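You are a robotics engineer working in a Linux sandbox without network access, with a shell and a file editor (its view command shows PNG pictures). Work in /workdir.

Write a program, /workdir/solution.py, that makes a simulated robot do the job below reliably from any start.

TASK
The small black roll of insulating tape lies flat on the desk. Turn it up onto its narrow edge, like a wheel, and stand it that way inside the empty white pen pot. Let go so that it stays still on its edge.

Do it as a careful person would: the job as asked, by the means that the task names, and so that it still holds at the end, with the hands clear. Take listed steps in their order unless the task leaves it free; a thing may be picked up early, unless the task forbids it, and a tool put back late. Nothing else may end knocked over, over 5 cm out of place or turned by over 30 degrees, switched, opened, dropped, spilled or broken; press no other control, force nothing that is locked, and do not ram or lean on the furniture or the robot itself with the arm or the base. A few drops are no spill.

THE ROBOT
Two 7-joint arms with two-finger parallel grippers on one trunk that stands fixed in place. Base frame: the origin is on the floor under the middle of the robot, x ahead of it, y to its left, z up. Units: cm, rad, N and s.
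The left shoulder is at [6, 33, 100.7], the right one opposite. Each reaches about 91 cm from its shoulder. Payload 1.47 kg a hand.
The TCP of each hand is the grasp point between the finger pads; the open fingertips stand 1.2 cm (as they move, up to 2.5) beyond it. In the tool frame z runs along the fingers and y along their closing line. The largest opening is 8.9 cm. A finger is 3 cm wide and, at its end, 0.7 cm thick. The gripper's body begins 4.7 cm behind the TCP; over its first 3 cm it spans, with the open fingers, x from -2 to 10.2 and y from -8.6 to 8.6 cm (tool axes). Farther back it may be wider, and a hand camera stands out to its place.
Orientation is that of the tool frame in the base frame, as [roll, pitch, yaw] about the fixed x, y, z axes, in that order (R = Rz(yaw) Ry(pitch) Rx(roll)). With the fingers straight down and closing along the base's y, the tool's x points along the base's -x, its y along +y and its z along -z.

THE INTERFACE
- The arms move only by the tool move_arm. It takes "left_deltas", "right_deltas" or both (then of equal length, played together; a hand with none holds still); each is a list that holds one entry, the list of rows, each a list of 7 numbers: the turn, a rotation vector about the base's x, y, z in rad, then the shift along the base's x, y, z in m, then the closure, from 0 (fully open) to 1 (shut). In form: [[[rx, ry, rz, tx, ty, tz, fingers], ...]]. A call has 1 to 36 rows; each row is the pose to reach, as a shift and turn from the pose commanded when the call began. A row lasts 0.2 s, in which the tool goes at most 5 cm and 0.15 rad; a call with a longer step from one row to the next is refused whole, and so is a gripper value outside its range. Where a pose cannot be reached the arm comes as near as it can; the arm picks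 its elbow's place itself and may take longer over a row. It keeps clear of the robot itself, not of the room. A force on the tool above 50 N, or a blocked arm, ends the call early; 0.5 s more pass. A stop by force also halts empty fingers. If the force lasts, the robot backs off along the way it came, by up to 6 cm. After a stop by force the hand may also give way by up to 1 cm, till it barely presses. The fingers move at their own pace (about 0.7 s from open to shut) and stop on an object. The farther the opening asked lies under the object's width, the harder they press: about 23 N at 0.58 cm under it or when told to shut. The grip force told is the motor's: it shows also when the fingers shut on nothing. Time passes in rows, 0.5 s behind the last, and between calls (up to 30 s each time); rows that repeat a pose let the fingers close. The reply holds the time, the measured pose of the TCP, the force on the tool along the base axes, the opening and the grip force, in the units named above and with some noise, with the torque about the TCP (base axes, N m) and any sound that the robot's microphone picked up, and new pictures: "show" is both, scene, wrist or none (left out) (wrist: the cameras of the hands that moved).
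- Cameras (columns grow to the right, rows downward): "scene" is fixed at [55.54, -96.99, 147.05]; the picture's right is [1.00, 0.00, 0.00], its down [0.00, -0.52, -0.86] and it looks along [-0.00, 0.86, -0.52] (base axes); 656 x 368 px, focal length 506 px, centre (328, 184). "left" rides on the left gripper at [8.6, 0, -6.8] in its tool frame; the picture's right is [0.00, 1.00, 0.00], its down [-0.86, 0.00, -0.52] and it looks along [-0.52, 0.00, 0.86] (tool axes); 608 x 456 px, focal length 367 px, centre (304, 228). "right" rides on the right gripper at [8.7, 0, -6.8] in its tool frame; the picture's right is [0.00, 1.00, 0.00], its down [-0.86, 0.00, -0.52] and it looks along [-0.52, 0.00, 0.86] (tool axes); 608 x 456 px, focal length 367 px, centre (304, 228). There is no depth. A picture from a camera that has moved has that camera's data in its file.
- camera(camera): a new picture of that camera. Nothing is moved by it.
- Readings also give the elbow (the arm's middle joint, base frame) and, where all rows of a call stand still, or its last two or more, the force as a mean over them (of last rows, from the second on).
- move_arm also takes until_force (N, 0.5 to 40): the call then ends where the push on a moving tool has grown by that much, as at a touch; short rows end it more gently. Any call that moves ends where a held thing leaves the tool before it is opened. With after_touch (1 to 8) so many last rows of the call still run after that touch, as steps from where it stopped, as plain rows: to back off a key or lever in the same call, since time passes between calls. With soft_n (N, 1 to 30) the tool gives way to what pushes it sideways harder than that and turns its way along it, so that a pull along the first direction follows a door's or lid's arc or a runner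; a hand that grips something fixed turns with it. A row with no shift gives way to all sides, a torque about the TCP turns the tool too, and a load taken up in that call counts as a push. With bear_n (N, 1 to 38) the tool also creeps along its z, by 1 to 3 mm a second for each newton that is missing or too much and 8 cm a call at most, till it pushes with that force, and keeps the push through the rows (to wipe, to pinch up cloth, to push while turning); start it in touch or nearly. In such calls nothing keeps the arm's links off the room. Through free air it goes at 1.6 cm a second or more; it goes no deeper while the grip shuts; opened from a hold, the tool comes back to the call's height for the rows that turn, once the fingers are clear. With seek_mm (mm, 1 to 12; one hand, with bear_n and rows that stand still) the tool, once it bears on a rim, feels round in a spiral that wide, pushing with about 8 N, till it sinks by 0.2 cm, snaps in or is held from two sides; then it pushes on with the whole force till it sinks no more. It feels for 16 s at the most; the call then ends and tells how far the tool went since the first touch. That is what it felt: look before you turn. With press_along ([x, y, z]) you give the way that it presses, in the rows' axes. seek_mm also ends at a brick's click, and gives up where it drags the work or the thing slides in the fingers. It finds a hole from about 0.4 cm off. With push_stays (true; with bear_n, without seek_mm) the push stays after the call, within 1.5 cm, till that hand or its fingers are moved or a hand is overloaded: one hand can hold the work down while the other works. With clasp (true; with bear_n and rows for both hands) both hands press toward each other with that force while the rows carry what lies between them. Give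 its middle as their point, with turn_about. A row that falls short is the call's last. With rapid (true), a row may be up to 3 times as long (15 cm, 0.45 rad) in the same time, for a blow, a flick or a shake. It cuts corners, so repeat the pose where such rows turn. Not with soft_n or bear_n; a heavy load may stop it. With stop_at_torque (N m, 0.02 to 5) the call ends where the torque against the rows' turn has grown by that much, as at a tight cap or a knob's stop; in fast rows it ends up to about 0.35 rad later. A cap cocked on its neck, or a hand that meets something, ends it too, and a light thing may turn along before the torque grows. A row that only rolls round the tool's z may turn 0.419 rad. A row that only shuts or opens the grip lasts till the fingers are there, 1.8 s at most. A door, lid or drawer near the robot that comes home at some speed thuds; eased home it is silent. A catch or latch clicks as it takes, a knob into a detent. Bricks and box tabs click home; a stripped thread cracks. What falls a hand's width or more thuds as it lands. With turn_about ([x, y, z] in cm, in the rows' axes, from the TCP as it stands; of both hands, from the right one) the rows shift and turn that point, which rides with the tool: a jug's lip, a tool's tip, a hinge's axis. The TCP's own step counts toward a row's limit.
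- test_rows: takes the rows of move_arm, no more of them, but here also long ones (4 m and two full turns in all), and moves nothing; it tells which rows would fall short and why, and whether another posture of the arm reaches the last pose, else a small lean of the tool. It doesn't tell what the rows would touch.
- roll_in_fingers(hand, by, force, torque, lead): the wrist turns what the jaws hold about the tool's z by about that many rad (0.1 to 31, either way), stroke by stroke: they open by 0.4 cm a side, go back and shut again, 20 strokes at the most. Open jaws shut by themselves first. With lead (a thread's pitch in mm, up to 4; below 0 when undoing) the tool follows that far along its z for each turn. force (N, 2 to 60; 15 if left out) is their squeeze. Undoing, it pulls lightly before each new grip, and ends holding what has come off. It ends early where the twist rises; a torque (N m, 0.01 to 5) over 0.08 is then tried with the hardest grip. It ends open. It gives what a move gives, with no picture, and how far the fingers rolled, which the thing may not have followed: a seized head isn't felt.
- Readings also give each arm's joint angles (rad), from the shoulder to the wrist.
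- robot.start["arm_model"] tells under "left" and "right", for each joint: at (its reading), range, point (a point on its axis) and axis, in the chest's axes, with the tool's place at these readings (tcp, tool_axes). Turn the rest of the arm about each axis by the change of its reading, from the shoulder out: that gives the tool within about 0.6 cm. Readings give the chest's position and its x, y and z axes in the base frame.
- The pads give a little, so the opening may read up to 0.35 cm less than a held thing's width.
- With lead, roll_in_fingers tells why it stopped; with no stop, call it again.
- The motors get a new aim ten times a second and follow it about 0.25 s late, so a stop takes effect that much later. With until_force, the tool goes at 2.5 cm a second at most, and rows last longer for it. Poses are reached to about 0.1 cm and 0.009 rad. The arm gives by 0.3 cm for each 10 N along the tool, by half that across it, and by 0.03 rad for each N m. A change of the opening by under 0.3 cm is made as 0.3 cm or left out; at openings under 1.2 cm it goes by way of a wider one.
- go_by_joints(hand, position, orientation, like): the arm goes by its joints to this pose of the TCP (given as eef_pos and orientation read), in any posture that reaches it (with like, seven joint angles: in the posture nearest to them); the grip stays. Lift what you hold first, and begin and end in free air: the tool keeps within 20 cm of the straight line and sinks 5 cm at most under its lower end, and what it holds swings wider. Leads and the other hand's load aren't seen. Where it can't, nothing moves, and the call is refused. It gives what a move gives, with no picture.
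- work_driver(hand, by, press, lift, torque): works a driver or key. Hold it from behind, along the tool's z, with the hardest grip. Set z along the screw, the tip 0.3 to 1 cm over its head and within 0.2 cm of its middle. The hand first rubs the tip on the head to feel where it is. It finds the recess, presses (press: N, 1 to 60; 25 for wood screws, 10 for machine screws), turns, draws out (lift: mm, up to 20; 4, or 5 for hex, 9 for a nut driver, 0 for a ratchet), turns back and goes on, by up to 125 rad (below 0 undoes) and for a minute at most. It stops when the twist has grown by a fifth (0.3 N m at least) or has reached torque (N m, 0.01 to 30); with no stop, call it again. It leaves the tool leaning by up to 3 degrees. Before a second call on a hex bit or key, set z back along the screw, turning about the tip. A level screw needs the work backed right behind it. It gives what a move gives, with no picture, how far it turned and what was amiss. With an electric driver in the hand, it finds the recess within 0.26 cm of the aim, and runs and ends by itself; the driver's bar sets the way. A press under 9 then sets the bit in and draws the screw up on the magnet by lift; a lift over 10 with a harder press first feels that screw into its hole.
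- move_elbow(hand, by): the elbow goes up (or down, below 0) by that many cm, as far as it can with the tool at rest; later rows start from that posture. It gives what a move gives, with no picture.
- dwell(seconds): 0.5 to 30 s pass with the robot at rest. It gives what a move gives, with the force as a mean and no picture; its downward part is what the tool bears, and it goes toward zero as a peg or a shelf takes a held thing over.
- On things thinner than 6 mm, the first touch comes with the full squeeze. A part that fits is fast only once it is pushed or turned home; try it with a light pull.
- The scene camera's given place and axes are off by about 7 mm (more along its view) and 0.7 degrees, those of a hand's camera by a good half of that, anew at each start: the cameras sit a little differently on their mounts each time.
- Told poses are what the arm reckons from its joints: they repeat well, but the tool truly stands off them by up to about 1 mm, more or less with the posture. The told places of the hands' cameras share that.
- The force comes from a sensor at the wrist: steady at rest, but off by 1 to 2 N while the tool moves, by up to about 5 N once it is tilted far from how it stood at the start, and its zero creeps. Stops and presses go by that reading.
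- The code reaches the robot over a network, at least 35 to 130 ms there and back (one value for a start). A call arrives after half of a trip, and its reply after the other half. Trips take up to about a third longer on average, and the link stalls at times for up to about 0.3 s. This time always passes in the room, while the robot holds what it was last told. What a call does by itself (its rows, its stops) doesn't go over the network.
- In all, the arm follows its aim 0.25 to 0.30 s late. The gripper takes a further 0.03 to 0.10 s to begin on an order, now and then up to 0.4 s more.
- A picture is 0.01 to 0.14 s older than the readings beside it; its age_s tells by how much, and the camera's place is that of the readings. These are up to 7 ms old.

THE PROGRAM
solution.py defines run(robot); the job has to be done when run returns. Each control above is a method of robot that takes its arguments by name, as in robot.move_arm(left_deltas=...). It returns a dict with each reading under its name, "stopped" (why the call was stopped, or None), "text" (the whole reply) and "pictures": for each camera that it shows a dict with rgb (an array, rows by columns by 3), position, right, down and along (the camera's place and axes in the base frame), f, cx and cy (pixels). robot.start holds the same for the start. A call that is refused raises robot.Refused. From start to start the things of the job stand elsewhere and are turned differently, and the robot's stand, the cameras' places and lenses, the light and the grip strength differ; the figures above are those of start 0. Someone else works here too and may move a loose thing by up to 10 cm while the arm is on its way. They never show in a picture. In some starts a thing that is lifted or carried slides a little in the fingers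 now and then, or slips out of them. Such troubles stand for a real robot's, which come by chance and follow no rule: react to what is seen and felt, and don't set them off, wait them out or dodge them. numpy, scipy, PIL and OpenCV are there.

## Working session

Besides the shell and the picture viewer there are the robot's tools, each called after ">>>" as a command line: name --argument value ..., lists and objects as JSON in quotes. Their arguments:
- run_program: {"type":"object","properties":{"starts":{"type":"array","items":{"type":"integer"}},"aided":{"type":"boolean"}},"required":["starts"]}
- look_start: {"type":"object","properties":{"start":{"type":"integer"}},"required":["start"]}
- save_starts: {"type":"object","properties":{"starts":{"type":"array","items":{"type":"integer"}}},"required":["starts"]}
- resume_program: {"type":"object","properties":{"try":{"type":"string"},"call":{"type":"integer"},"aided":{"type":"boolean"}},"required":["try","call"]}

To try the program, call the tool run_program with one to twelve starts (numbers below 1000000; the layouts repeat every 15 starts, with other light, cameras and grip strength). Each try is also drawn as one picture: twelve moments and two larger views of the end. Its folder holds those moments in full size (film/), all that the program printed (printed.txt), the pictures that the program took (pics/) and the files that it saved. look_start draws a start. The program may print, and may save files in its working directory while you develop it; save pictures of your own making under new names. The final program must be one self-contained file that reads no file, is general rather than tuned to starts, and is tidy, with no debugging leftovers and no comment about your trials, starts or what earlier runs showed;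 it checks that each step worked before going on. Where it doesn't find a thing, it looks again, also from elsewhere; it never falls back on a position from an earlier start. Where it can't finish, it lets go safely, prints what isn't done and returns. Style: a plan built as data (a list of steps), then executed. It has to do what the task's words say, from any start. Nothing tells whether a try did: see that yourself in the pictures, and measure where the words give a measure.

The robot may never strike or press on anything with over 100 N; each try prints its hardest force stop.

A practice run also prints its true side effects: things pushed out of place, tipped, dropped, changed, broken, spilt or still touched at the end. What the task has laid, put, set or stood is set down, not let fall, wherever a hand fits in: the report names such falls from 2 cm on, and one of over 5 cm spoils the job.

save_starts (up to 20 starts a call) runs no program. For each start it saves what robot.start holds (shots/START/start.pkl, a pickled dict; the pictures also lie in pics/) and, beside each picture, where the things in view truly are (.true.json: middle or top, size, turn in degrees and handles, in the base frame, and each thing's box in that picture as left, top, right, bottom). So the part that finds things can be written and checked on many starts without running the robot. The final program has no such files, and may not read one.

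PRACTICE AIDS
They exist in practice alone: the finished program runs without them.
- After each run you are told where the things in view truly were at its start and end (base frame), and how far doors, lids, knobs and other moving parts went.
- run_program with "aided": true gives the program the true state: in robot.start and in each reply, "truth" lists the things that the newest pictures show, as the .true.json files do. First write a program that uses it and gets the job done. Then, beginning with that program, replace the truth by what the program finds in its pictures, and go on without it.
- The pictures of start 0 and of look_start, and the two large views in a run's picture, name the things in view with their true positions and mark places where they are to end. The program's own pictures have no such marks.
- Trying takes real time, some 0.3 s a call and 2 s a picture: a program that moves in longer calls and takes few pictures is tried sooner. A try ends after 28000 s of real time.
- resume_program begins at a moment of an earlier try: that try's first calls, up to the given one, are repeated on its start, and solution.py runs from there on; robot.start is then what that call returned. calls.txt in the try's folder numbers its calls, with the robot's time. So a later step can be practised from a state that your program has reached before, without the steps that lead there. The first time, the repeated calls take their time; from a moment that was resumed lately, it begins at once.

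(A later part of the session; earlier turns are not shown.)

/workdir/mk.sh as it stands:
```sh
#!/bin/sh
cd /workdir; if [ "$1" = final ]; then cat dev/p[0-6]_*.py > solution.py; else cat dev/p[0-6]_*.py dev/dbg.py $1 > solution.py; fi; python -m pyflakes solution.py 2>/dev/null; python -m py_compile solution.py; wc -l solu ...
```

```bash
cd /workdir && cat dev/p3_room.py dev/p4_plan.py dev/p5_rig.py
```

```text
# ---------------------------------------------------------------- free space

def pot_gap(pot, points):
    beside = norm(points[..., :2] - pot[:2]) - POT_RADIUS
    above = points[..., 2] - pot[2] - POT_HEIGHT
    return np.hypot(np.maximum(beside, 0), np.maximum(above, 0)) + np.minimum(np.maximum(beside, above), 0)


def hand_gap(pose, opening, held, points):
    """Distance from the points to a hand with its wrist and what it holds."""
    boxes = hand_boxes(opening) + [((-5.5, 5.5), (-5.5, 5.5), (-32.0, -18.0))]
    if held is not None:
        extent = ROLL_RADIUS * np.sqrt(1.001 - held.axis ** 2) + ROLL_WIDTH / 2 * np.abs(held.axis)
        boxes.append(np.column_stack([held.centre - extent, held.centre + extent]))
    local, gap = (points - pose.p) @ pose.R, np.inf
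    for box in np.sort(boxes, 2):
        beyond = np.maximum(box[:, 0] - local, local - box[:, 1])
        gap = np.minimum(gap, norm(np.maximum(beyond, 0)) + np.minimum(beyond.max(-1), 0))
    return gap


class Room:
    """What stands on the desk, carved from the pictures: space in front of bare desk is empty."""

    ORIGIN = np.array([25.0, -70.0])
    SHAPE = (95, 140, 45)
    CLUTTER_HEIGHT = 19
    OVERHANG = 4.0     # of a thing, beyond the patch of desk that it hides from all sides
    SPECK = 25         # lumps of up to so many cells are remains of the carving

    def __init__(self, views, desk, known):
        """`known` lists (centre, radius) of things that are not to count as clutter."""
        self.desk, self.obstacles = desk, []
        cells = np.moveaxis(np.indices(self.SHAPE[:2] + (self.CLUTTER_HEIGHT,)), 0, -1)
        cells = cells + np.append(self.ORIGIN, desk)
        around = np.vstack([np.append(centre[:2], desk) + (radius + gap) * spokes(UP, 24)
                            for centre, radius in known for gap in (2, 4, 6)])
        empty = np.zeros(cells.shape[:3], bool)
        for view in views:
            empty |= view.sample(bare_desk(view, around), cells) > 0.9
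        to_known = np.min([norm(cells[:, :, 0, :2] - centre[:2]) - radius for centre, radius in known], 0)
        labels = ndimage.label(ndimage.binary_opening(empty[:, :, 0] | (to_known < 2.5), iterations=2))[0]
        bare = np.isin(labels, labels[to_known < 0])
        before_desk = np.cumsum(bare, 0) == 0
        covered = ndimage.binary_opening(~bare & ~before_desk, np.ones((2, 2)))
        near_clutter = (ndimage.distance_transform_edt(~covered) <= self.OVERHANG) & (to_known > 1)
        filled = np.zeros(self.SHAPE, bool)
        filled[:, :, :self.CLUTTER_HEIGHT] = ~empty & near_clutter[..., None]
        lumps = ndimage.label(filled, np.ones((3, 3, 3)))[0]
        filled &= (np.bincount(lumps.ravel()) > self.SPECK)[lumps]
        # Chair backs may stand before the desk, so that space counts as filled up to their height.
        filled[ndimage.distance_transform_edt(before_desk) > 6, :10] = True
        self.distance = ndimage.distance_transform_edt(~filled) - 0.5
        self.bare_radius = ndimage.distance_transform_edt(bare)

    def including(self, gap, *thing):
        """The same room with one more obstacle, whose distance from points is gap(*thing, points)."""
        room = copy(self)
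        room.obstacles = self.obstacles + [partial(gap, *thing)]
        return room

    def index(self, points):
        corner = np.append(self.ORIGIN, self.desk)[:points.shape[-1]]
        return np.moveaxis(points - corner, -1, 0)

    def bare_round(self, points):
        """The radius of bare desk, free of obstacles too, under the points."""
        radius = ndimage.map_coordinates(self.bare_radius, self.index(points[..., :2]), order=1)
        feet = points[..., :2] @ np.eye(3)[:2] + self.desk * UP
        return np.minimum.reduce([radius] + [obstacle(feet) for obstacle in self.obstacles])

    def bare_spots(self, count):
        """Places ahead of the robot with much bare desk round them."""
        spots = np.array(list(product(np.arange(48.0, 85, 3), np.arange(-20.0, 21, 5), [self.desk])))
        return spots[np.argsort(0.05 * norm(spots[:, :2]) - np.minimum(self.bare_round(spots), 9))[:count]]

    def gap(self, points):
        clutter = ndimage.map_coordinates(self.distance, self.index(points), order=1, mode="nearest")
        return np.minimum.reduce([clutter] + [obstacle(points) for obstacle in self.obstacles])

    def clearance(self, arm, joints, opening, held=None):
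        """The least gap round hand, forearm and held roll; only the fingers may near the desk."""
        tool, pivots, _ = arm.forward(joints)
        boxes = hand_boxes(opening)
        front, body = box_points(boxes[:4]), box_points(boxes[4:])
        if held is not None:
            front = np.vstack([front, held.centre + (ROLL_RADIUS + 0.5) * spokes(held.axis, 12)])
        front, body, wrist = (tool.p[:, None] + part @ np.swapaxes(tool.R, 1, 2)
                              for part in (front, body, np.outer([-21, -26], UP)))
        forearm = pivots[:, 4:5] + np.linspace(0, 0.6, 4)[:, None] * (pivots[:, 3:4] - pivots[:, 4:5])
        links = np.concatenate([wrist, forearm], 1)
        return np.minimum.reduce([self.gap(front).min(1), self.gap(body).min(1), self.gap(links).min(1) - 6.0,
                                  body[..., 2].min(1) - self.desk + 0.5, links[..., 2].min(1) - self.desk - 6.0])


# ---------------------------------------------------------------- choice of poses

Choice = namedtuple("Choice", "merit pose")

HOVER = 7.0                                   # over a grasp, for a close look
POT_HOVER = POT_HEIGHT - POT_FLOOR + 2.0      # over the pose at the pot's floor
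IN_MOUTH = POT_HOVER - ROLL_RADIUS - 2.5      # likewise, with the roll's middle just under the rim
STAND_OFF = 5.0                               # behind a grasp from the side
POUR_HEIGHT, POUR_ANGLE = 9.0, 140            # of the hand that tips a fallen roll out of the pot


def rate(room, arm, stages, opening, held=None, ample=3.5, wrist=0.0):
    """Merit of candidates that pass through all stages (stacked poses); -inf where one can't be used.

    Gaps count up to `ample`, and the last joint had best stand near `wrist`.
    """
    solved = [arm.solve(stage) for stage in stages]
    slack = np.min([slack for _, slack in solved], 0)
    wrists = np.array([joints[:, 6] for joints, _ in solved])
    in_reach = (slack > 0.05) & (np.abs(np.diff(wrists, axis=0)) < 2.0).all(0)
    gap = np.full(len(slack), -np.inf)
    if in_reach.any():
        gap[in_reach] = np.min([room.clearance(arm, joints[in_reach], opening, held) for joints, _ in solved], 0)
    merit = np.minimum(gap, 1.5) * 2 + np.minimum(gap, ample) + 5 * np.minimum(slack, 0.35)
    return np.where(gap > 0.6, merit - 0.4 * np.abs(wrists[0] - wrist), -np.inf)


def best(poses, merit):
    index = int(np.argmax(merit))
    return Choice(merit[index], Pose(poses.p[index], poses.R[index]))


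def usable(choice, trouble):
    require(np.isfinite(choice.merit), trouble)
    return choice.pose


def deepest_entry(R):
    """How far the TCP may sink under the pot's rim before a knuckle nears it."""
    return -NECK * R[2, 2] - KNUCKLE_WIDTH / 2 * abs(R[2, 0])


def face_hold(lean):
    """Where the roll sits in a hand that is to enter the pot with that lean."""
    R = leaning(0, lean)
    below = POT_HEIGHT - POT_FLOOR - ROLL_RADIUS - deepest_entry(R) + GRIP_RESERVE
    return Roll(R.T @ [0.02 * lean - NECK * R[0, 2], 0, -below], np.array([0.0, 1.0, 0.0]))


def placing(centre, held, R):
    """The pose with these axes that brings the held roll's centre to that place."""
    return Pose(centre - R @ held.centre, R)


def lean_of(R):
    return np.degrees(np.arcsin(R[..., 2, 0]))


def heading_of(way):
    return np.degrees(np.arctan2(way[1], way[0]))


def diameter_grasp(roll, heading, lean):
    """The pose whose pads close across the lying roll's diameter, just clear of what it lies on."""
    R = leaning(heading, lean)
    corner = (0.2 - ROLL_WIDTH / 2) * UP - 1.5 * (1 - lean / 55) * turn(UP, heading)[:, 0]
    upper = roll.axis * np.sign(roll.axis[2])
    tilt = turn(unit(np.cross(UP, upper)), np.degrees(np.arccos(min(upper[2], 1))))
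    return Pose(roll.centre + tilt @ (corner + R @ [1.5, 0, -fingertip(2 * ROLL_RADIUS)]), tilt @ R)


def choose_diameter_grasp(room, arm, roll):
    options = list(product(range(-180, 180, 5), np.arange(10, 51, 2.5)))
    poses = stacked([diameter_grasp(roll, *option) for option in options])
    merit = rate(room, arm, [poses, raised(poses, HOVER)], PICK_OPENING)
    heading, lean = np.array(options).T
    merit -= 0.02 * np.abs(lean - 25) + 0.012 * np.abs(heading + 75 * arm.side)
    finger_heights = poses.p[:, 2:] + poses.R[:, 2] @ box_points(hand_boxes(2 * ROLL_RADIUS)[:4]).T
    return best(poses, np.where(finger_heights.min(1) > room.desk - 0.5, merit, -np.inf))


def hook(roll, heading, lean):
    """The pose with a corner of the shut fingertips in the middle of the lying roll's hole."""
    R, slope = leaning(heading, lean), np.tan(np.radians(lean))
    top = roll.centre + ROLL_WIDTH / 2 * roll.axis * np.sign(roll.axis[2])
    corner = top + HOOK_DEPTH * ((slope - 1 / slope) / 2 * turn(UP, heading)[:, 0] - UP)
    return Pose(corner + R @ [1.5, 0, -fingertip(0)], R)


def open_pulls(room, roll):
    """Shifts that slide the roll over bare desk, those first that end near the robot and in the open."""
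    pulls = np.vstack([length * spokes(UP, 16) for length in (5, 9, 14)])
    bare = room.bare_round(roll.centre + np.linspace(0.2, 1, 8)[:, None, None] * pulls)
    merit = np.minimum(bare[-1], 10) - 0.3 * pulls[:, 0] - 0.3 * norm(pulls)
    return [pulls[index] for index in np.argsort(-merit) if bare[:, index].min() > ROLL_RADIUS + 0.5]


def choose_hook(room, arm, roll, pull):
    poses = stacked([hook(roll, *option) for option in product(range(-180, 180, 6), range(25, 61, 5))])
    track = [shifted(poses, share * pull) for share in np.linspace(0, 1, 5)]
    merit = (rate(room, arm, track + [raised(track[-1], HOVER)], 0)
             + 0.3 * rate(room, arm, [raised(poses, HOVER)], FACE_OPENING))
    return best(poses, merit - 0.03 * np.abs(lean_of(poses.R) - 35))


def choose_face_grasp(room, arm, roll, hold):
    """The pose that takes the standing roll by its faces, so that it sits in the hand as `hold`."""
    poses = stacked([placing(roll.centre, hold, leaning(heading_of(roll.axis) + quarter, lean))
                     for quarter, lean in product((90, -90), range(-50, 51, 5))])
    merit = rate(room, arm, [poses, raised(poses, HOVER)], FACE_OPENING)
    return best(poses, merit - 0.02 * np.abs(lean_of(poses.R) - 10))


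def choose_entry(room, arm, pot, held=None):
    """The pose at the pot's floor, for the roll as it is held or else as it had best be held."""
    poses = stacked([placing(pot + (POT_FLOOR + ROLL_RADIUS) * UP, held or face_hold(lean), leaning(heading, lean))
                     for heading, lean in product(range(-180, 180, 10), range(-24, 25, 3))])
    merit = rate(room, arm, [poses, raised(poses, POT_HOVER + 1)], RELEASE_OPENING)
    to_rim = (pot[2] + POT_HEIGHT - poses.p[:, 2:]) / poses.R[:, 2, 2:]
    off_axis = norm((poses.p + to_rim * poses.R[:, :, 2] - pot)[:, :2])
    merit += 1.5 * np.abs(poses.R[:, 1, 1]) - 0.06 * np.abs(lean_of(poses.R)) - 3 * off_axis ** 2
    return best(poses, np.where(off_axis < 0.8, merit, -np.inf))


def free_side(held):
    """The way from the held roll's centre to the part of its rim that the fingers leave free."""
    outward = unit(np.cross([0, 1, 0], held.axis))
    return outward * np.sign(outward[0])


def levelling(held):
    """Tool axes with which a roll held across its diameter is level, its free side toward +x."""
    upper, side = held.axis * -np.sign(held.axis[2]), free_side(held)
    return np.array([side, np.cross(upper, side), upper])


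def taking_pose(giving, held, hold, flip):
    """The pose that takes the giving hand's roll by its free side, so that it sits as `hold`."""
    outward, across = giving.R @ free_side(held), flip * giving.R @ held.axis
    inward = unit(hold.centre - (fingertip(ROLL_WIDTH) - 1.5) * UP)
    R = (np.column_stack([-outward, across, np.cross(-outward, across)])
         @ np.array([inward, hold.axis, np.cross(inward, hold.axis)]))
    return placing(to_base(giving, held).centre, hold, R)


def choose_meeting(room, giver, taker, held, entry):
    """Poses of both arms: low over bare desk, with the roll's free side tipped up to the taker."""
    hold = face_hold(lean_of(entry.R))
    giving, taking, centres = [], [], []
    for spot, height, swing, tip, flip in product(room.bare_spots(20), (8, 12, 17), (-20, 0, 20), (30, 45), (1, -1)):
        R = turn(UP, swing - 90 * giver.side) @ turn([0, 1, 0], -tip) @ levelling(held)
        centres.append(spot + height * UP)
        giving.append(placing(centres[-1], held, R))
        taking.append(taking_pose(giving[-1], held, hold, flip))
    giving, taking, centres = stacked(giving), stacked(taking), np.array(centres)
    merit = (rate(room, giver, [giving], FULL_OPENING, held)
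             + rate(room, taker, [taking, backed(taking, STAND_OFF)], FACE_OPENING, wrist=taker.solve(entry)[0][0, 6]))
    merit += 0.4 * np.minimum(room.bare_round(centres), 10) - 0.15 * centres[:, 2] - 0.03 * norm(centres - entry.p)
    merit += 3 * np.minimum(-giving.R[:, 2, 2], -taking.R[:, 2, 2]) - 0.003 * centres[:, 1] ** 2
    return best(giving, merit), best(taking, merit)


def choose_set_down(room, arm, held):
    """The pose in which the held roll rests on bare desk: on its edge if held by its faces, else flat."""
    by_faces = abs(held.axis[1]) > 0.5
    R, height = (leaning(0, 15), ROLL_RADIUS) if by_faces else (levelling(held), ROLL_WIDTH / 2)
    poses = stacked([placing(spot + height * UP, held, turn(UP, heading) @ R)
                     for spot, heading in product(room.bare_spots(20), range(-90, 91, 30))])
    merit = rate(room, arm, [poses, raised(poses, HOVER)], PICK_OPENING, held)
    return best(poses, merit + 0.3 * np.minimum(room.bare_round(poses.p), 10))


def choose_pour(room, arm, pot):
    """A grasp round the pot's wall, and the pose in which that hand tips the pot out over bare desk."""
    tracks, landings = [], []
    for heading, spot, side in product(range(-120, 121, 15), room.bare_spots(40), (1, -1)):
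        grasp = backed(Pose(pot + 0.67 * POT_HEIGHT * UP, leaning(heading, 75)), 0.6)
        upright = Pose(spot + POUR_HEIGHT * UP, grasp.R)
        tracks.append([backed(grasp, STAND_OFF), grasp, Pose((grasp.p + upright.p) / 2, grasp.R)]
                      + [rolled(upright, angle) for angle in np.linspace(0, side * POUR_ANGLE, 4)])
        landings.append(spot + 8 * unit((tracks[-1][-1].R @ grasp.R[2]) * [1, 1, 0]))
    stages = [stacked(stage) for stage in zip(*tracks)]
    carried = stages[-1].p - pot
    merit = (rate(room, arm, stages, FULL_OPENING) - 0.15 * norm(carried) - arm.side * stages[1].R[:, 1, 2]
             + 0.8 * np.minimum(room.including(pot_gap, pot).bare_round(np.array(landings)), 10))
    bare = room.bare_round(pot + np.linspace(0.2, 1, 6)[:, None, None] * carried)
    merit = np.where((bare.min(0) > POT_RADIUS + 1) & (bare[-1] > 2 * POT_RADIUS), merit, -np.inf)
    return best(stages[1], merit), best(stages[-1], merit).pose


def looking(eye, heading, slant):
    """The pose whose camera stands at `eye` and looks toward `heading`, `slant` degrees off straight down."""
    R = leaning(heading, slant + CAMERA_TILT)
    return Pose(eye - R @ CAMERA_PLACE, R)


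def choose_watch_post(room, arm, pot, aside, tried):
    """A pose from which the camera sees the pot and what hangs over it, about `aside` cm to the arm's side."""
    eyes = np.array(list(product(range(46, 80, 6), arm.side * np.arange(6, 45, 5), room.desk + np.array([31, 37, 43]))))
    sights = pot + POT_HEIGHT * UP - eyes
    slants = np.degrees(np.arctan2(norm(sights[:, :2]), -sights[:, 2]))
    poses = stacked([looking(eye, heading_of(sight), slant - 16) for eye, sight, slant in zip(eyes, sights, slants)])
    merit = rate(room, arm, [poses], FULL_OPENING, ample=8)
    merit += 0.5 * np.minimum(arm.side * eyes[:, 1] - aside, 0) + 2 * np.abs(unit(sights[:, :2])[:, 1])
    merit += 0.5 * np.minimum(room.gap(eyes + np.linspace(0.2, 0.7, 6)[:, None, None] * sights).min(0), 5)
    merit -= 0.1 * norm(sights) + 0.1 * np.abs(slants - 44)
    for pose in tried:
        merit -= 6 * (norm(poses.p - pose.p) < 9)
    return best(poses, merit)


def choose_look_into(room, arm, pot, wrist):
    """A pose with the camera on the pot's axis."""
    poses = stacked([looking(pot + height * UP, heading, slant)
                     for height, heading, slant in product((26, 30), range(-180, 180, 20), (-20, -10, 0))])
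    return best(poses, rate(room, arm, [poses], FULL_OPENING, wrist=wrist) - 0.1 * poses.p[:, 2])


# ---------------------------------------------------------------- moving

Way = namedtuple("Way", "spare poses joints")      # spare: by how much it is clearer than it has to be


def find_way(room, arm, start, goal, opening, held):
    """The way to the goal with the least lift that keeps well clear, else the clearest one."""
    ways = []
    heights = sorted(product((0, 4, 8, 13, 18), repeat=2), key=sum)
    for turn_last, (lift, arrival) in product((False, True), heights):
        over_goal = raised(goal, arrival)
        corners = stacked([start, raised(start, lift)] + [Pose(over_goal.p, start.R)] * turn_last + [over_goal, goal])
        joints, slack = arm.solve(corners)
        if (lift and slack[1] < 0) or (turn_last and slack[2] < 0) or (arrival and slack[-2] < 0):
            continue
        counts = np.abs(np.diff(joints, axis=0)).max(1) / 0.05 + norm(np.diff(corners.p, axis=0)) / 3 + 2
        path, line = (np.vstack([np.linspace(a, b, int(n)) for a, b, n in zip(ends, ends[1:], counts)])
                      for ends in (joints, corners.p))
        poses = arm.forward(path)[0]
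        line_path, slack = arm.solve(Pose(line, poses.R))
        if slack.min() > 0 and np.abs(np.diff(line_path, axis=0)).max() < 0.3:
            path, poses = line_path, Pose(line, poses.R)
        gaps = room.clearance(arm, path, opening, held)
        sag = min(start.p[2], goal.p[2], room.desk + 10) - poses.p[:, 2].min()
        gap, at_ends = min(gaps.min(), 4 - sag), min(gaps[0], max(gaps[-1], 0.8))
        ways.append(Way(gap - min(0.5, at_ends - 0.5), poses, path))
        if gap >= min(2.5, at_ends - 0.3):
            break
    return max(ways, key=lambda way: way.spare)


def eased(rows):
    """Shares of a way, one a row, that start and end gently and never exceed 1 / rows a row."""
    count = int(np.ceil(rows)) + 3
    speeds = np.minimum(np.minimum(np.arange(1, count + 1), np.arange(count, 0, -1)) / 4, 1)
    return np.cumsum(speeds) / speeds.sum()


def paced(poses, step):
    """Rows along the stacked poses, of at most `step` cm each."""
    lengths = np.maximum(norm(np.diff(poses.p, axis=0)) / step, norm(turn_between(poses.R[:-1], poses.R[1:])) / 0.11)
    marks = np.append(0, np.cumsum(lengths + 1e-6))
    stops = np.minimum(eased(marks[-1]) * marks[-1], marks[-1])
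    places = np.column_stack([np.interp(stops, marks, poses.p[:, k]) for k in range(3)])
    return [Pose(p, R) for p, R in zip(places, Slerp(marks, Rotation.from_matrix(poses.R))(stops).as_matrix())]


class Rig:
    """Moves and pictures, with the latest readings."""

    def __init__(self, robot):
        self.robot, self.readings = robot, robot.start
        self.arms = {hand: Arm(robot.start, hand) for hand in HANDS}
        self.asked = {hand: self.opening(hand) for hand in HANDS}
        self.mounts, self.views, self.finger_views = {}, [], []
        self.tool_in_camera = {}
        for hand in HANDS:
            view, tool = View(hand, robot.start["pictures"][hand], {}), self.pose(hand)
            self.tool_in_camera[hand] = Pose(view.axes @ (tool.p - view.position), view.axes @ tool.R)

    def pose(self, hand):
        return Pose(np.array(self.readings[hand + "_eef_pos"], float),
                    Rotation.from_euler("xyz", self.readings[hand + "_orientation"]).as_matrix())

    def opening(self, hand):
        return self.readings[hand + "_opening"]

    def joints(self, hand):
        return np.array(self.readings[hand + "_joint angles"], float)

    def grips(self, hand, width):
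        return self.asked[hand] == 0 and abs(self.opening(hand) - width) < 0.5

    def view(self, name, picture):
        view = View(name, picture, {hand: (self.pose(hand), self.opening(hand)) for hand in HANDS})
        if name in HANDS:
            p, R = self.tool_in_camera[name]
            view.hands[name] = (Pose(view.position + p @ view.axes, view.axes.T @ R), self.opening(name))
        self.views.append(view.mount(self.mounts.get(name)))
        return view

    def look(self, name):
        return self.view(name, self.robot.camera(camera=name)["pictures"][name])

    def calibrated_look(self, hand):
        """A picture past the empty fingers, from which the camera's mount is learnt as well."""
        self.finger_views.append(self.look(hand))
        mount = find_mount([view for view in self.finger_views if view.name == hand][-5:])
        if mount is not None:
            self.mounts[hand] = mount
            for view in self.views:
                view.mount(self.mounts.get(view.name))
        return self.finger_views[-1]

    def wait(self, seconds):
        self.readings = self.robot.dwell(seconds=seconds)

    def follow(self, hand, poses, **options):
        """Run through the poses, one a row; tells whether the hand got through without a stop."""
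        closure = float(np.clip(1 - self.asked[hand] / FULL_OPENING, 0, 1))
        for first in range(0, len(poses), 36):
            start = self.pose(hand)
            rows = [turn_between(start.R, pose.R).tolist() + ((pose.p - start.p) / 100).tolist() + [closure]
                    for pose in poses[first:first + 36]]
            self.readings = self.robot.move_arm(**{hand + "_deltas": [rows]}, **options)
            if self.readings["stopped"]:
                return False
        return True

    def move(self, hand, poses, step):
        require(self.follow(hand, paced(poses, step)), f"the {hand} hand was stopped: {self.readings['stopped']}")
        pose = self.pose(hand)
        require(norm(pose.p - poses.p[-1]) < 1 and norm(turn_between(pose.R, poses.R[-1])) < 0.1,
                f"the {hand} hand fell short of its pose")

    def straight(self, hand, goal, step=1.5):
        self.move(hand, stacked([self.pose(hand), goal]), step)

    def feel(self, hand, goal, force, step=0.5):
        """Go straight for the goal, but only till a touch; tells how far short of it the hand ends."""
        self.follow(hand, paced(stacked([self.pose(hand), goal]), step), until_force=force)
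        return norm(self.pose(hand).p - goal.p)

    def swing(self, hand, way, step):
        """Follow the way in stretches, between which a sinking elbow is raised again."""
        turned = np.append(0, np.cumsum(np.abs(np.diff(way.joints, axis=0)).max(1)))
        cuts = np.searchsorted(turned, np.linspace(0, turned[-1], int(turned[-1] / 0.8) + 2)[1:-1])
        for first, last in zip([0, *cuts], [*cuts, len(turned) - 1]):
            self.move(hand, Pose(way.poses.p[first:last + 1], way.poses.R[first:last + 1]), step)
            elbows = self.arms[hand].forward(np.array([way.joints[last], self.joints(hand)]))[1][:, 3]
            if elbows[0, 2] - elbows[1, 2] > 1.5:
                self.readings = self.robot.move_elbow(hand=hand, by=float(elbows[0, 2] - elbows[1, 2]))

    def fingers(self, hand, opening):
        self.asked[hand] = opening
        self.follow(hand, [self.pose(hand)] * 3)

    def take_posture(self, hand, pose):
        """Go to the pose by the joints, into the posture that all poses are chosen for."""
        self.readings = self.robot.go_by_joints(
            hand=hand, position=pose.p.tolist(), orientation=Rotation.from_matrix(pose.R).as_euler("xyz").tolist(),
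            like=self.arms[hand].solve(pose)[0][0].tolist())
        require(not self.readings["stopped"], f"the {hand} hand was stopped: {self.readings['stopped']}")
```

```bash
cd /workdir && cat dev/p2_vision.py dev/dbg.py dev/x_resume.py dev/sm.py dev/sh.py dev/ed.py
```

```text
# ---------------------------------------------------------------- pictures

class View:
    """One picture with its camera; `hands` holds (pose, opening) of each hand at that moment."""

    def __init__(self, name, picture, hands):
        self.name, self.hands = name, hands
        self.rgb = cv2.GaussianBlur(np.asarray(picture["rgb"], np.float32), (0, 0), 0.7)
        self.red, self.white = self.rgb[..., 0], self.rgb.min(2)
        self.told_position = np.array(picture["position"], float)
        self.told_axes = np.array([picture["right"], picture["down"], picture["along"]], float)
        self.f, self.middle = picture["f"], np.array([picture["cx"], picture["cy"]]) - 0.5
        self.mount(None)

    def mount(self, error):
        """Correct the told camera by a shift and a turn in its own axes, if these are known."""
        self.exact = error is not None
        error = error if self.exact else np.zeros(6)
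        self.position = self.told_position + error[:3] @ self.told_axes
        self.axes = Rotation.from_rotvec(error[3:]).as_matrix().T @ self.told_axes
        return self

    def from_hand(self, hand):
        """The same view with that hand's tool frame in place of the base frame."""
        p, R = self.hands[hand][0]
        view = copy(self)
        view.position, view.told_position = (self.position - p) @ R, (self.told_position - p) @ R
        view.axes, view.told_axes = self.axes @ R, self.told_axes @ R
        view.hands = {name: (Pose((pose.p - p) @ R, R.T @ pose.R), opening)
                      for name, (pose, opening) in self.hands.items()}
        return view

    def project(self, points):
        local = (points - self.position) @ self.axes.T
        return self.middle + self.f * local[..., :2] / np.maximum(local[..., 2:], 1e-3)

    def ray(self, pixels):
        flat = (np.asarray(pixels) - self.middle) / self.f
        return unit(flat @ self.axes[:2] + self.axes[2])

    def sample(self, image, points):
        return read(image, self.project(points))

    def sees(self, points):
        """Which points lie in the picture and behind neither hand."""
        seen = np.isfinite(self.sample(self.red, points))
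        for name, (pose, opening) in self.hands.items():
            boxes = np.sort(hand_boxes(opening)[:8 if name == self.name else None], 2) + [-0.1, 0.1]
            eye, rays = (self.position - pose.p) @ pose.R, (points - self.position) @ pose.R + 1e-9
            spans = np.sort((boxes - eye[:, None]) / rays[..., None, :, None], -1)
            enter, leave = spans[..., 0].max(-1), spans[..., 1].min(-1)
            seen &= ~((enter < leave) & (enter < 1.1) & (leave > 0)).any(-1)
        return seen


def read(image, pixels):
    """The image's values at the pixels; NaN outside it."""
    return ndimage.map_coordinates(image, [pixels[..., 1], pixels[..., 0]], order=1, cval=np.nan)


def bare_desk(view, samples):
    """A mask of the pixels with the desk's colour, which is learnt at the sample points."""
    logs = np.log(cv2.GaussianBlur(view.rgb, (0, 0), 1.0) + 8)
    layers = [logs[..., 0] - logs[..., 2], logs[..., 0] - logs[..., 1], logs[..., 0]]
    learnt = np.array([view.sample(layer, samples) for layer in layers])
    learnt = learnt[:, (learnt[0] > 0.15) & (learnt[2] > np.log(110))]
    if learnt.shape[1] < 15:
        return np.zeros(logs.shape[:2], np.float32)
    warmth, redness, light = np.median(learnt, 1)
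    mask = ((layers[0] > 0.55 * warmth) & (layers[0] < warmth + 0.4) & (layers[2] > light - 0.5)
            & (np.abs(layers[1] - layers[0] * redness / warmth) < 0.07))
    mask = cv2.morphologyEx(mask.astype(np.uint8), cv2.MORPH_CLOSE, np.ones((2, 2), np.uint8))
    return cv2.morphologyEx(mask, cv2.MORPH_OPEN, np.ones((9, 9), np.uint8)).astype(np.float32)


# ---------------------------------------------------------------- fitting outlines

LEVEL = [1e-4, 1e-4, 0.5]      # the doubt about the turns of a thing that rests on the desk


def edge(points, along, brighter):
    """Edge samples as rows of (point, direction of the edge, direction toward its brighter side)."""
    return np.stack(np.broadcast_arrays(points, along, brighter), 1)


def in_sight(view, parts):
    edges = np.vstack(parts)
    return edges[view.sees(edges[:, 0])]


def match_edges(view, image, edges, reach):
    """For each edge sample: its point, its normal in the picture, and offset and contrast of the edge found."""
    points, along, brighter = np.moveaxis(edges, 1, 0)
    pixels = view.project(points)
    normals = unit(view.project(points + 0.01 * along) - pixels) @ [[0, 1], [-1, 0]]
    normals *= np.sign(((view.project(points + 0.01 * brighter) - pixels) * normals).sum(1))[:, None]
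    offsets = np.arange(-reach - 1.5, reach + 1.6, 0.5)
    profile = read(image, pixels[:, None] + offsets[:, None] * normals[:, None])
    rise, offsets = np.nan_to_num(profile[:, 4:] - profile[:, :-4]), offsets[2:-2]
    peak = 1 + np.argmax((rise * np.exp(-0.5 * (offsets / reach) ** 2))[:, 1:-1], 1)
    before, at, after = (rise[np.arange(len(peak)), peak + k] for k in (-1, 0, 1))
    between = np.clip(0.25 * (after - before) / np.maximum(2 * at - before - after, 1e-3), -0.5, 0.5)
    return points, normals, offsets[peak] + between, at


def best_shift(outline, frame, views, limits, step):
    """The frame, shifted to where its outline best parts dark from bright."""
    shifts = np.array(list(product(*(np.arange(-limit, limit + step / 2, step) for limit in limits))))
    contrast = -5 * norm(shifts)
    for view in views:
        edges = outline(frame, view)
        if len(edges):
            points, _, out = np.moveaxis(edges[::1 + len(edges) // 28], 1, 0)
            bright, dark = (view.sample(view.red, points + shifts[:, None] + gap * step * out) for gap in (0.7, -0.7))
            contrast += np.clip(np.nan_to_num(bright - dark), -10, 50).mean(1) / len(views)
    return Pose(frame.p + shifts[np.argmax(contrast)], frame.R)


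def align(outline, frame, views, layer, spread, reaches, faint=4):
    """Move a frame till its outline lies on the views' edges; gives it and the share that does.

    `spread` is the doubt about the frame given: three shifts (cm) and three turns (rad).
    Each round looks for edges within its reach (px) whose contrast is above `faint`.
    """
    first, stiffness, share = frame, 1 / np.array(spread, float) ** 2, 0.0
    for reach in reaches:
        rates, offsets, weights = [], [], []
        for view in views:
            points, normals, found, contrast = match_edges(view, getattr(view, layer), outline(frame, view), reach)
            motions = list(np.eye(3)) + [np.cross(axis, points - frame.p) for axis in np.eye(3)]
            rates.append(np.column_stack([
                ((view.project(points + 1e-4 * motion) - view.project(points)) * normals).sum(1) / 1e-4
                for motion in motions]))
            offsets.append(found)
            weights.append(np.clip((contrast - faint) / 16, 0, 1))
        rates, offsets, weights = np.vstack(rates), np.hstack(offsets), np.hstack(weights)
        if weights.sum() < 10:
            return frame, 0.0
        moved = np.append(frame.p - first.p, turn_between(first.R, frame.R))
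        step = np.zeros(6)
        for tolerance in np.geomspace(reach, 0.5, 6):
            trust = weights / (1 + ((offsets - rates @ step) / tolerance) ** 2) ** 2
            step = np.linalg.solve(rates.T * trust @ rates + np.diag(stiffness),
                                   rates.T @ (trust * offsets) - stiffness * moved)
        frame = Pose(frame.p + step[:3], Rotation.from_rotvec(step[3:]).as_matrix() @ frame.R)
        share = np.mean((np.abs(offsets - rates @ step) < 1.2) & (weights > 0.2))
    return frame, share


def drum_outline(centre, axis, radius, width, eye, count):
    """The silhouette of a short cylinder that is darker than what lies round it."""
    radial = spokes(axis, count)
    side_shows = radial @ (eye - centre) > radius
    parts = []
    for face in (axis, -axis):
        rim = edge(centre + width / 2 * face + radius * radial, np.cross(axis, radial), radial + face)
        parts.append(rim[side_shows != (face @ (eye - centre) > width / 2)])
    toward = (eye - centre) - axis * (axis @ (eye - centre))
    if norm(toward) > 2 * radius:
        for sign in (1, -1):
            out = turn(axis, sign * np.degrees(np.arccos(radius / norm(toward)))) @ unit(toward)
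            parts.append(edge(centre + radius * out + np.outer(np.linspace(-0.4, 0.4, 10) * width, axis), axis, out))
    return np.vstack(parts)


# ---------------------------------------------------------------- the hand cameras' mounts

# Straight edges of a finger's silhouette: two ends (from the middle of the pad's tip) and the way out.
FINGER_EDGES = [((-1.0, 0.0, -0.12), (1.0, 0.0, -0.12), (0, -1, 1)),
                ((-1.453, 0.0, -3.0), (-1.453, 0.0, -0.7), (-1, -1, 0)),
                ((1.595, 0.69, -1.4), (1.595, 0.69, -0.6), (1, 1, 0)),
                ((1.475, 0.28, -0.104), (1.475, 0.58, -0.104), (1, 0, 1))]


def finger_outline(frame, view):
    opening = view.hands[view.name][1]
    tip = np.array([0, opening / 2, fingertip(opening)])
    finger = np.vstack([edge(tip + np.linspace(a, b, 10), np.subtract(b, a), out) for a, b, out in FINGER_EDGES])
    both = np.vstack([finger, finger * [1, -1, 1]])
    both[:, 0] -= view.position
    both = both @ frame.R.T
    both[:, 0] += frame.p
    return both


def find_mount(views):
    """How a hand's camera truly sits, from where its fingers show; None if they don't stand out."""
    views = [view.from_hand(view.name).mount(None) for view in views]
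    told = Pose(views[-1].position, np.eye(3))
    frame, share = align(finger_outline, best_shift(finger_outline, told, views, [1.4] * 3, 0.1), views, "red",
                         [1.0] * 3 + [0.006] * 3, (6, 3, 2, 2), faint=35)
    if share < 0.3:
        return None
    axes = views[-1].axes
    return np.append(axes @ frame.R.T @ (told.p - frame.p), -axes @ turn_between(told.R, frame.R))


# ---------------------------------------------------------------- finding the roll

def roll_outline(frame, view):
    axis = frame.R[:, 2]
    parts = [drum_outline(frame.p, axis, ROLL_RADIUS, ROLL_WIDTH, view.position, 72)]
    face, radial = axis * np.sign(axis @ (view.position - frame.p)), spokes(axis, 72)
    middle = frame.p + ROLL_WIDTH / 2 * face
    if face @ unit(view.position - middle) > 0.25:
        parts.append(edge(middle + CORE_RADIUS * radial, np.cross(axis, radial), -radial))
    return in_sight(view, parts)


def fit_roll(roll, views, spread):
    frame, share = align(roll_outline, frame_of(roll), views, "red", spread, (5, 3, 2))
    return Roll(frame.p, frame.R[:, 2]), share


def shows_roll(view, roll):
    """Whether the view has a pale core in a dark ring where that roll's face would be."""
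    face, radial = roll.axis * np.sign(roll.axis @ (view.position - roll.centre)), spokes(roll.axis, 36)
    rings = [roll.centre + ROLL_WIDTH / 2 * face + radius * radial
             for radius in ((CORE_RADIUS + HOLE_RADIUS) / 2, CORE_RADIUS + 0.4, ROLL_RADIUS - 0.4)]
    core, inner, outer = (view.sample(view.red, ring) for ring in rings)
    seen = view.sees(rings[0]) & view.sees(rings[2])
    return seen.mean() > 0.45 and np.mean((core > 1.15 * np.maximum(inner, outer) + 10)[seen]) > 0.75


def core_sightings(view):
    """Pale ellipses on dark ground, each as the face's centre and its two possible normals."""
    found = []
    for level in range(45, 210, 15):
        contours = cv2.findContours((view.red > level).astype(np.uint8), cv2.RETR_LIST, cv2.CHAIN_APPROX_NONE)[0]
        for contour in contours:
            if not 24 <= len(contour) <= 900 or cv2.contourArea(contour, True) > 0:
                continue
            hull = cv2.convexHull(contour)
            if len(hull) < 8:
                continue
            middle, (short, long), angle = cv2.fitEllipse(hull)
            if short < max(5, 0.3 * long) or abs(cv2.contourArea(hull) / (np.pi / 4 * short * long) - 1) > 0.12:
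                continue
            round_it = spokes(UP, 24)[:, :2] * [short / 2 + 0.3, long / 2 + 0.3] @ turn(UP, angle)[:2, :2].T
            pale, dark = (read(view.red, middle + scale * round_it) for scale in (0.9, 1.25))
            if np.mean(pale > 1.2 * dark + 12) < 0.75:
                continue
            rays = view.ray(middle + round_it)
            ray = unit(rays.mean(0))
            spreads, directions = np.linalg.eigh(np.cov(rays.T, bias=True))
            centre = view.position + ray * CORE_RADIUS / np.sqrt(2 * spreads[2])
            slant = np.degrees(np.arccos(np.sqrt(spreads[1] / spreads[2])))
            if all(norm(centre - other) > 0.05 * norm(centre - view.position) for other, _ in found):
                found.append((centre, [turn(directions[:, 2], sign * slant) @ -ray for sign in (1, -1)]))
    return found


def at_height(view, point, height):
    """Where the camera's ray through the point has that height."""
    ray = point - view.position
    return view.position + ray * (height - view.position[2]) / ray[2]


def roll_guesses(view, desk):
    """(likelihood, roll, spread) for each way in which a core seen could be lying, standing or leaning."""
    for face, normals in core_sightings(view):
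        yield 0.95, Roll(face - ROLL_WIDTH / 2 * UP, UP), [9, 9, 9] + LEVEL
        for normal in [] if desk is None else normals:
            axis = unit(normal * [1, 1, 0] + [1e-6, 0, 0])
            centre = at_height(view, face, desk + ROLL_RADIUS) - ROLL_WIDTH / 2 * axis
            yield 0.95, Roll(centre, axis), [9, 9, 0.01] + LEVEL
            yield 0.85, Roll(face - ROLL_WIDTH / 2 * normal, normal), [9, 9, 9, 0.5, 0.5, 0.5]
        if desk is not None:
            centre = at_height(view, face, desk + ROLL_WIDTH) - ROLL_WIDTH / 2 * UP
            yield 1.0, Roll(centre, UP), [9, 9, 0.3] + LEVEL


def find_roll(views, desk=None):
    """The roll, which is taken to lie flat while the desk's height is unknown; None if no view shows it."""
    found = []
    for view in views:
        for likelihood, guess, spread in roll_guesses(view, desk):
            roll, share = fit_roll(guess, [view], spread)
            on_desk = norm(roll.centre[:2]) < 115 and (
                55 < roll.centre[2] < 100 if desk is None else -1 < roll.centre[2] - desk < 7)
            if share > 0.6 and on_desk and shows_roll(view, roll):
                sharpness = np.sqrt(view.f / norm(roll.centre - view.position))
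                found.append((likelihood * share * sharpness, view, roll, spread))
    if not found:
        return None
    _, _, roll, spread = max(found, key=lambda entry: entry[0])
    agreeing = {view for _, view, other, _ in found if norm(other.centre - roll.centre) < 3}
    return fit_roll(roll, trusted(agreeing), spread)[0]


def find_edge_on(roll, view):
    """The standing roll near where it was, by its silhouette alone; None if it isn't there."""
    guess = Roll(best_shift(roll_outline, frame_of(roll), [view], (2, 2, 0), 0.1).p, roll.axis)
    roll, share = fit_roll(guess, [view], [9, 9, 0.005] + LEVEL)
    return roll if share > 0.7 else None


def find_held(held, views):
    """The roll between the fingers, from views in the tool frame; None if they don't show it."""
    by_faces = abs(held.axis[1]) > 0.5
    spread = [2, 0.05, 2, 1e-4, 1e-4 if by_faces else 0.3, 1e-4]
    slid = Roll(best_shift(roll_outline, frame_of(held), views, (2.4, 0, 2.4), 0.1).p, held.axis)
    roll, share = max((fit_roll(guess, views, spread) for guess in (held, slid)), key=lambda fit: fit[1])
    return roll if share > 0.45 and any(shows_roll(view, roll) for view in views) else None


def trusted(views):
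    """The views whose cameras' mounts are known, if there are any."""
    return [view for view in views if view.exact] or list(views)


# ---------------------------------------------------------------- finding the pot

def pot_outline(frame, view):
    """The edges of the pot's white rim and foot, where nothing dark hides them."""
    top, radial = frame.p + POT_HEIGHT * UP, spokes(UP, 90)
    along, near = np.cross(UP, radial), radial @ (view.position - top) > POT_RADIUS
    edges = in_sight(view, [edge(top + POT_RADIUS * radial, along, -radial - UP)[~near],
                            edge(top + POT_MOUTH * radial, along, radial - UP)[near],
                            edge(frame.p + POT_FOOT * radial, along, UP - radial)[near]])
    return edges[view.sample(view.white, edges[:, 0] + 0.1 * edges[:, 2]) > 60]


def pot_likeness(view, feet):
    """For each place: how much a white hoop shows at the pot's height, over a white floor."""
    size = int(1.6 * view.f / np.median(norm(feet - view.position))) | 1
    hoops = cv2.morphologyEx(view.white, cv2.MORPH_TOPHAT, cv2.getStructuringElement(cv2.MORPH_ELLIPSE, (size, size)))
    whiteness = (np.clip((view.white / (view.rgb.max(2) + 1) - 0.7) / 0.12, 0, 1)
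                 * np.clip((view.white - 100) / 50, 0, 1))
    rim = feet[:, None] + (POT_HEIGHT - POT_BAND / 2) * UP + (POT_RADIUS + POT_MOUTH) / 2 * spokes(UP, 20)
    floor = feet[:, None] + POT_FLOOR * UP + np.vstack([radius * spokes(UP, 6) for radius in (1.5, 3.2)])
    return (np.nan_to_num(view.sample(np.clip(hoops / 25, 0, 1) * whiteness, rim)).mean(1)
            * np.nan_to_num(view.sample(whiteness, floor)).mean(1))


def find_pot(views, desk, last_seen=None):
    """The middle of the pot's foot; None if no view shows it."""
    low, high = ((35, -55), (105, 55)) if last_seen is None else (last_seen[:2] - 14, last_seen[:2] + 14)
    grid = np.mgrid[low[0]:high[0]:0.3, low[1]:high[1]:0.3].reshape(2, -1).T
    feet = np.column_stack([grid, np.full(len(grid), desk)])
    places, weights = [], []
    for view in views:
        likeness = pot_likeness(view, feet)
        guesses = [feet[np.argmax(likeness)]] if likeness.max() > 0.3 else []
        for guess in guesses + ([] if last_seen is None else [last_seen]):
            distance = norm(guess + POT_HEIGHT * UP - view.position)
            reaches = [*np.geomspace(max(7, 0.8 * view.f / distance), 2, 4), 2]
            frame, share = align(pot_outline, Pose(guess, np.eye(3)), [view], "white", [3, 3, 0.1] + LEVEL, reaches)
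            if share > 0.55 and len(pot_outline(frame, view)) > 40:
                places.append(frame.p)
                weights.append((share - 0.5) / distance ** 3 * (1 if view.exact else 0.1))
    if not places:
        return None
    agreeing = norm(np.array(places) - places[np.argmax(weights)]) < 1.5
    return np.average(places, 0, weights * agreeing)


def dark_patch(view, pot):
    """Middle, length and breadth of what is dark in the pot, seen from above; None if it is empty."""
    grid = np.moveaxis(np.mgrid[-4:4:0.05, -4:4:0.05], 0, -1)
    inside = norm(grid) < POT_MOUTH - 0.2
    light = view.sample(view.red, pot + (POT_FLOOR + ROLL_RADIUS) * UP + grid @ np.eye(3)[:2])
    dark = ndimage.binary_opening(inside & (light < 0.55 * np.nanpercentile(light[inside], 90)), iterations=5)
    if dark.mean() < 0.05:
        return None
    middle, sides, _ = cv2.minAreaRect(grid[dark].astype(np.float32))
    return pot[:2] + middle, max(sides), min(sides)




# ---- development instrumentation
import pickle as _pk, time as _time
np.set_printoptions(precision=2,suppress=True,linewidth=200)
_SHOTS=[]; _TAG=['start']; _TR={}
_LOG=open('moves.txt','w')
def _log(*a): print(*a,file=_LOG,flush=True)
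def _upd(tr):
    for t in tr or []:
        if t['name']=='insulating tape' and 'centre' in t: _TR['roll']=np.array(t['centre']); _TR['tilt']=t['tilt']
        if t['name']=='pen pot': _TR['pot']=np.array((t.get('centre') or t['top'])[:2]+[76.])
_oview=Rig.view
def _look(self,name):
    r=self.robot.camera(camera=name)
    self.truth=r.get('truth'); _upd(self.truth)
    return self.view(name,r['pictures'][name])
def _view(self,name,picture):
    v=_oview(self,name,picture)
    _SHOTS.append(dict(tag=_TAG[0],name=name,pic=picture,hands={h:((x[0].p,x[0].R),x[1]) for h,x in v.hands.items()},truth=getattr(self,'truth',self.robot.start.get('truth')),mounts=self.mounts,time=self.readings['time']))
    v.idx=len(_SHOTS)-1
    return v
Rig.look=_look; Rig.view=_view
_ofollow=Rig.follow
def _follow(self,hand,poses,**o):
    ok=_ofollow(self,hand,poses,**o); r=self.readings; p=self.pose(hand); _upd(r.get('truth'))
    extra=[l for l in r['text'].split('\n') if not l.startswith(('time','left_','right_','chest','stops so','left joints','right joints'))]
    _log('   ',_TAG[0],hand[0],'t',r['time'],p.p,'err',np.round(p.p-poses[-1].p,2),round(float(norm(turn_between(p.R,poses[-1].R))),3),'w',self.opening(hand),'F',r[hand+'_force'],'q',np.round(r[hand+'_joint angles'],1).tolist(),'el',round(r[hand+'_elbow'][2]),_TR.get('roll',''),_TR.get('tilt',''),extra or '')
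    return ok
Rig.follow=_follow
def _wrap(name,show):
    f=globals()[name]
    def g(*a,**k):
        t=_time.process_time(); r=f(*a,**k); _log('  *',name,show(r,*a) if r is not None else ('None',[[v.idx for v in x] for x in a if isinstance(x,list)]),'cpu',round(_time.process_time()-t,1)); return r
    globals()[name]=g
_ix=lambda vs:[v.idx for v in vs]
_wrap('find_roll',lambda r,vs,*a:f"{_ix(vs)} {r.centre} {r.axis} ERR {r.centre-_TR['roll'] if 'roll' in _TR else ''}")
_wrap('find_pot',lambda r,vs,*a:f"{_ix(vs)} {r} ERR {r-_TR['pot'] if 'pot' in _TR else ''}")
_wrap('find_mount',lambda r,vs:f"{_ix(vs)} {vs[0].name} {r[:3]} {np.degrees(r[3:])}")
_wrap('find_held',lambda r,h,vs:f"{_ix(vs)} {h.centre}->{r.centre} {h.axis}->{r.axis}")
_wrap('dark_patch',lambda r,v,p:f"{v.idx} {r}")
_wrap('find_way',lambda r,*a:f"spare {r.spare:.1f} top {r.poses.p[:,2].max():.1f}")
_sc=lambda r,*a:f"{r.merit:.1f} {r.pose.p} head {heading_of(r.pose.R[:,0]):.0f} lean {lean_of(r.pose.R):.0f}"
for _n in 'choose_diameter_grasp choose_face_grasp choose_entry choose_watch_post choose_look_into choose_set_down'.split(): _wrap(_n,_sc)
_wrap('choose_meeting',lambda r,*a:_sc(r[0])+' | '+_sc(r[1]))
_osh=Job.sight_held
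def _sh(self,views):
    _SHOTS[views[0].idx]['held']=(self.hand,tuple(self.held),_ix(views))
    _osh(self,views)
    if 'roll' in _TR:
        b=to_base(self.rig.pose(self.hand),self.held); _log('  * held ERR(tool)',self.rig.pose(self.hand).R.T@(b.centre-_TR['roll']),'tilt',round(np.degrees(np.arccos(abs(b.axis[2]))),1),_TR['tilt'])
Job.sight_held=_sh
def _tagged(step):
    def act(job):
        _TAG[0]=step.action.__name__; _log('STEP',step.name,job.hand)
        try: step.action(job)
        except Exception as e: _log('FAIL',repr(e)); raise
    return step._replace(action=act)
PLAN=[_tagged(s) for s in PLAN]
_orun=run
def run(robot):
    _upd(robot.start.get('truth'))
    try: _orun(robot)
    finally: _pk.dump(_SHOTS,open('shots.pkl','wb'))
_wrap('choose_pour',lambda r,*a:_sc(r[0])+f' | {r[1].p} {r[1].R[:,0]}')

_run1=run
def run(robot):
    st=dict(_pk.load(open('/workdir/shots/5/start.pkl','rb'))); print(sorted(robot.start)); st.update({k:v for k,v in robot.start.items()})
    st.update(robot.dwell(seconds=.5)); st['pictures']={}; tr=[]
    for c in ('scene','left','right'):
        r=robot.camera(camera=c); st['pictures'][c]=r['pictures'][c]; _upd(r.get('truth'))
    robot.start=st
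    oi=Job.__init__
    def ini(j,r):
        oi(j,r); j.desk=76.; j.pot=_TR['pot']; j.roll=Roll(j.pot+[0,-15,1],UP); j.hand='left'
        v=j.look_round()+j.look_round(); j.room=Room(j.overviews+v,j.desk,[(j.roll.centre,3.1),(j.pot,4.08)]); j.place=IN_POT
    Job.__init__=ini
    _run1(robot)
import sys,glob,re,numpy as np
# brief summary of runs
for d in sorted(glob.glob(f'/workdir/runs/{int(sys.argv[1]):03d}_*'),key=lambda d:int(d.split('start')[1])):
    L=open(d+'/moves.txt').read().split('\n')
    g=lambda k:[l.split(k)[1].split('cpu')[0].strip() for l in L if k in l]
    short=lambda s:re.sub(r'\s+',' ',re.sub(r'(\d\.\d)\d+',r'\1',s))
    F=[np.abs(eval(re.search(r'F (\[.*?\])',l).group(1))).max() for l in L if ' F [' in l]
    el=[int(re.search(r' el (\d+)',l).group(1)) for l in L if ' el ' in l]
    sp=[float(x.split()[1]) for x in g('find_way')]
    print(d.split('_')[-1],'| meet',short((g('choose_meeting') or [''])[-1]),'| entry',short((g('choose_entry') or [''])[-1]),'| Fmax',max(F or [0]),'el',min(el or [0]),'spare',min(sp or [0]),'| touch',sum('lower' in l and 'as much as was asked' in l for l in L),'| None:',[l.split()[1][5:]+l.split('[[')[1].split(']]')[0] for l in L if "('None'" in l and '[[' in l],'| patch',short((g('dark_patch') or [''])[-1]).split('array(')[-1])
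    for l in L:
        if l.startswith('FAIL') or 'leant' in l or 'short' in l: print('      ',l[:250])
import pickle,sys,glob,cv2,numpy as np
from mont import mont
# sh.py scale cols run_start:indices ...
ims=[]
for a in sys.argv[3:]:
    d,ix=a.split(':'); r,st=d.split('_')
    S=pickle.load(open(f'/workdir/runs/{int(r):03d}_start{st}/shots.pkl','rb'))
    for i in (eval('['+ix+']') if ix else range(3,len(S))):
        im=S[i]['pic']['rgb'].copy(); cv2.putText(im,f"s{st} {i} {S[i]['tag']} {S[i]['name']}",(5,25),0,.8,(0,255,0),2); ims.append(im)
mont(ims,'/workdir/v.png',int(sys.argv[2]),float(sys.argv[1]))
def sub(f,a,b):
    import glob
    f=glob.glob(f'/workdir/dev/{f}*.py')[0]
    s=open(f).read(); assert s.count(a)>=1,(f,a); open(f,'w').write(s.replace(a,b))
def between(f,a,b,new):
    import glob
    f=glob.glob(f'/workdir/dev/{f}*.py')[0]
    s=open(f).read(); i=s.index(a); j=s.index(b,i+1) if b else len(s); open(f,'w').write(s[:i]+new+s[j:])
```

```bash
cd /workdir && ./mk.sh
```

```text
1534 solution.py
```

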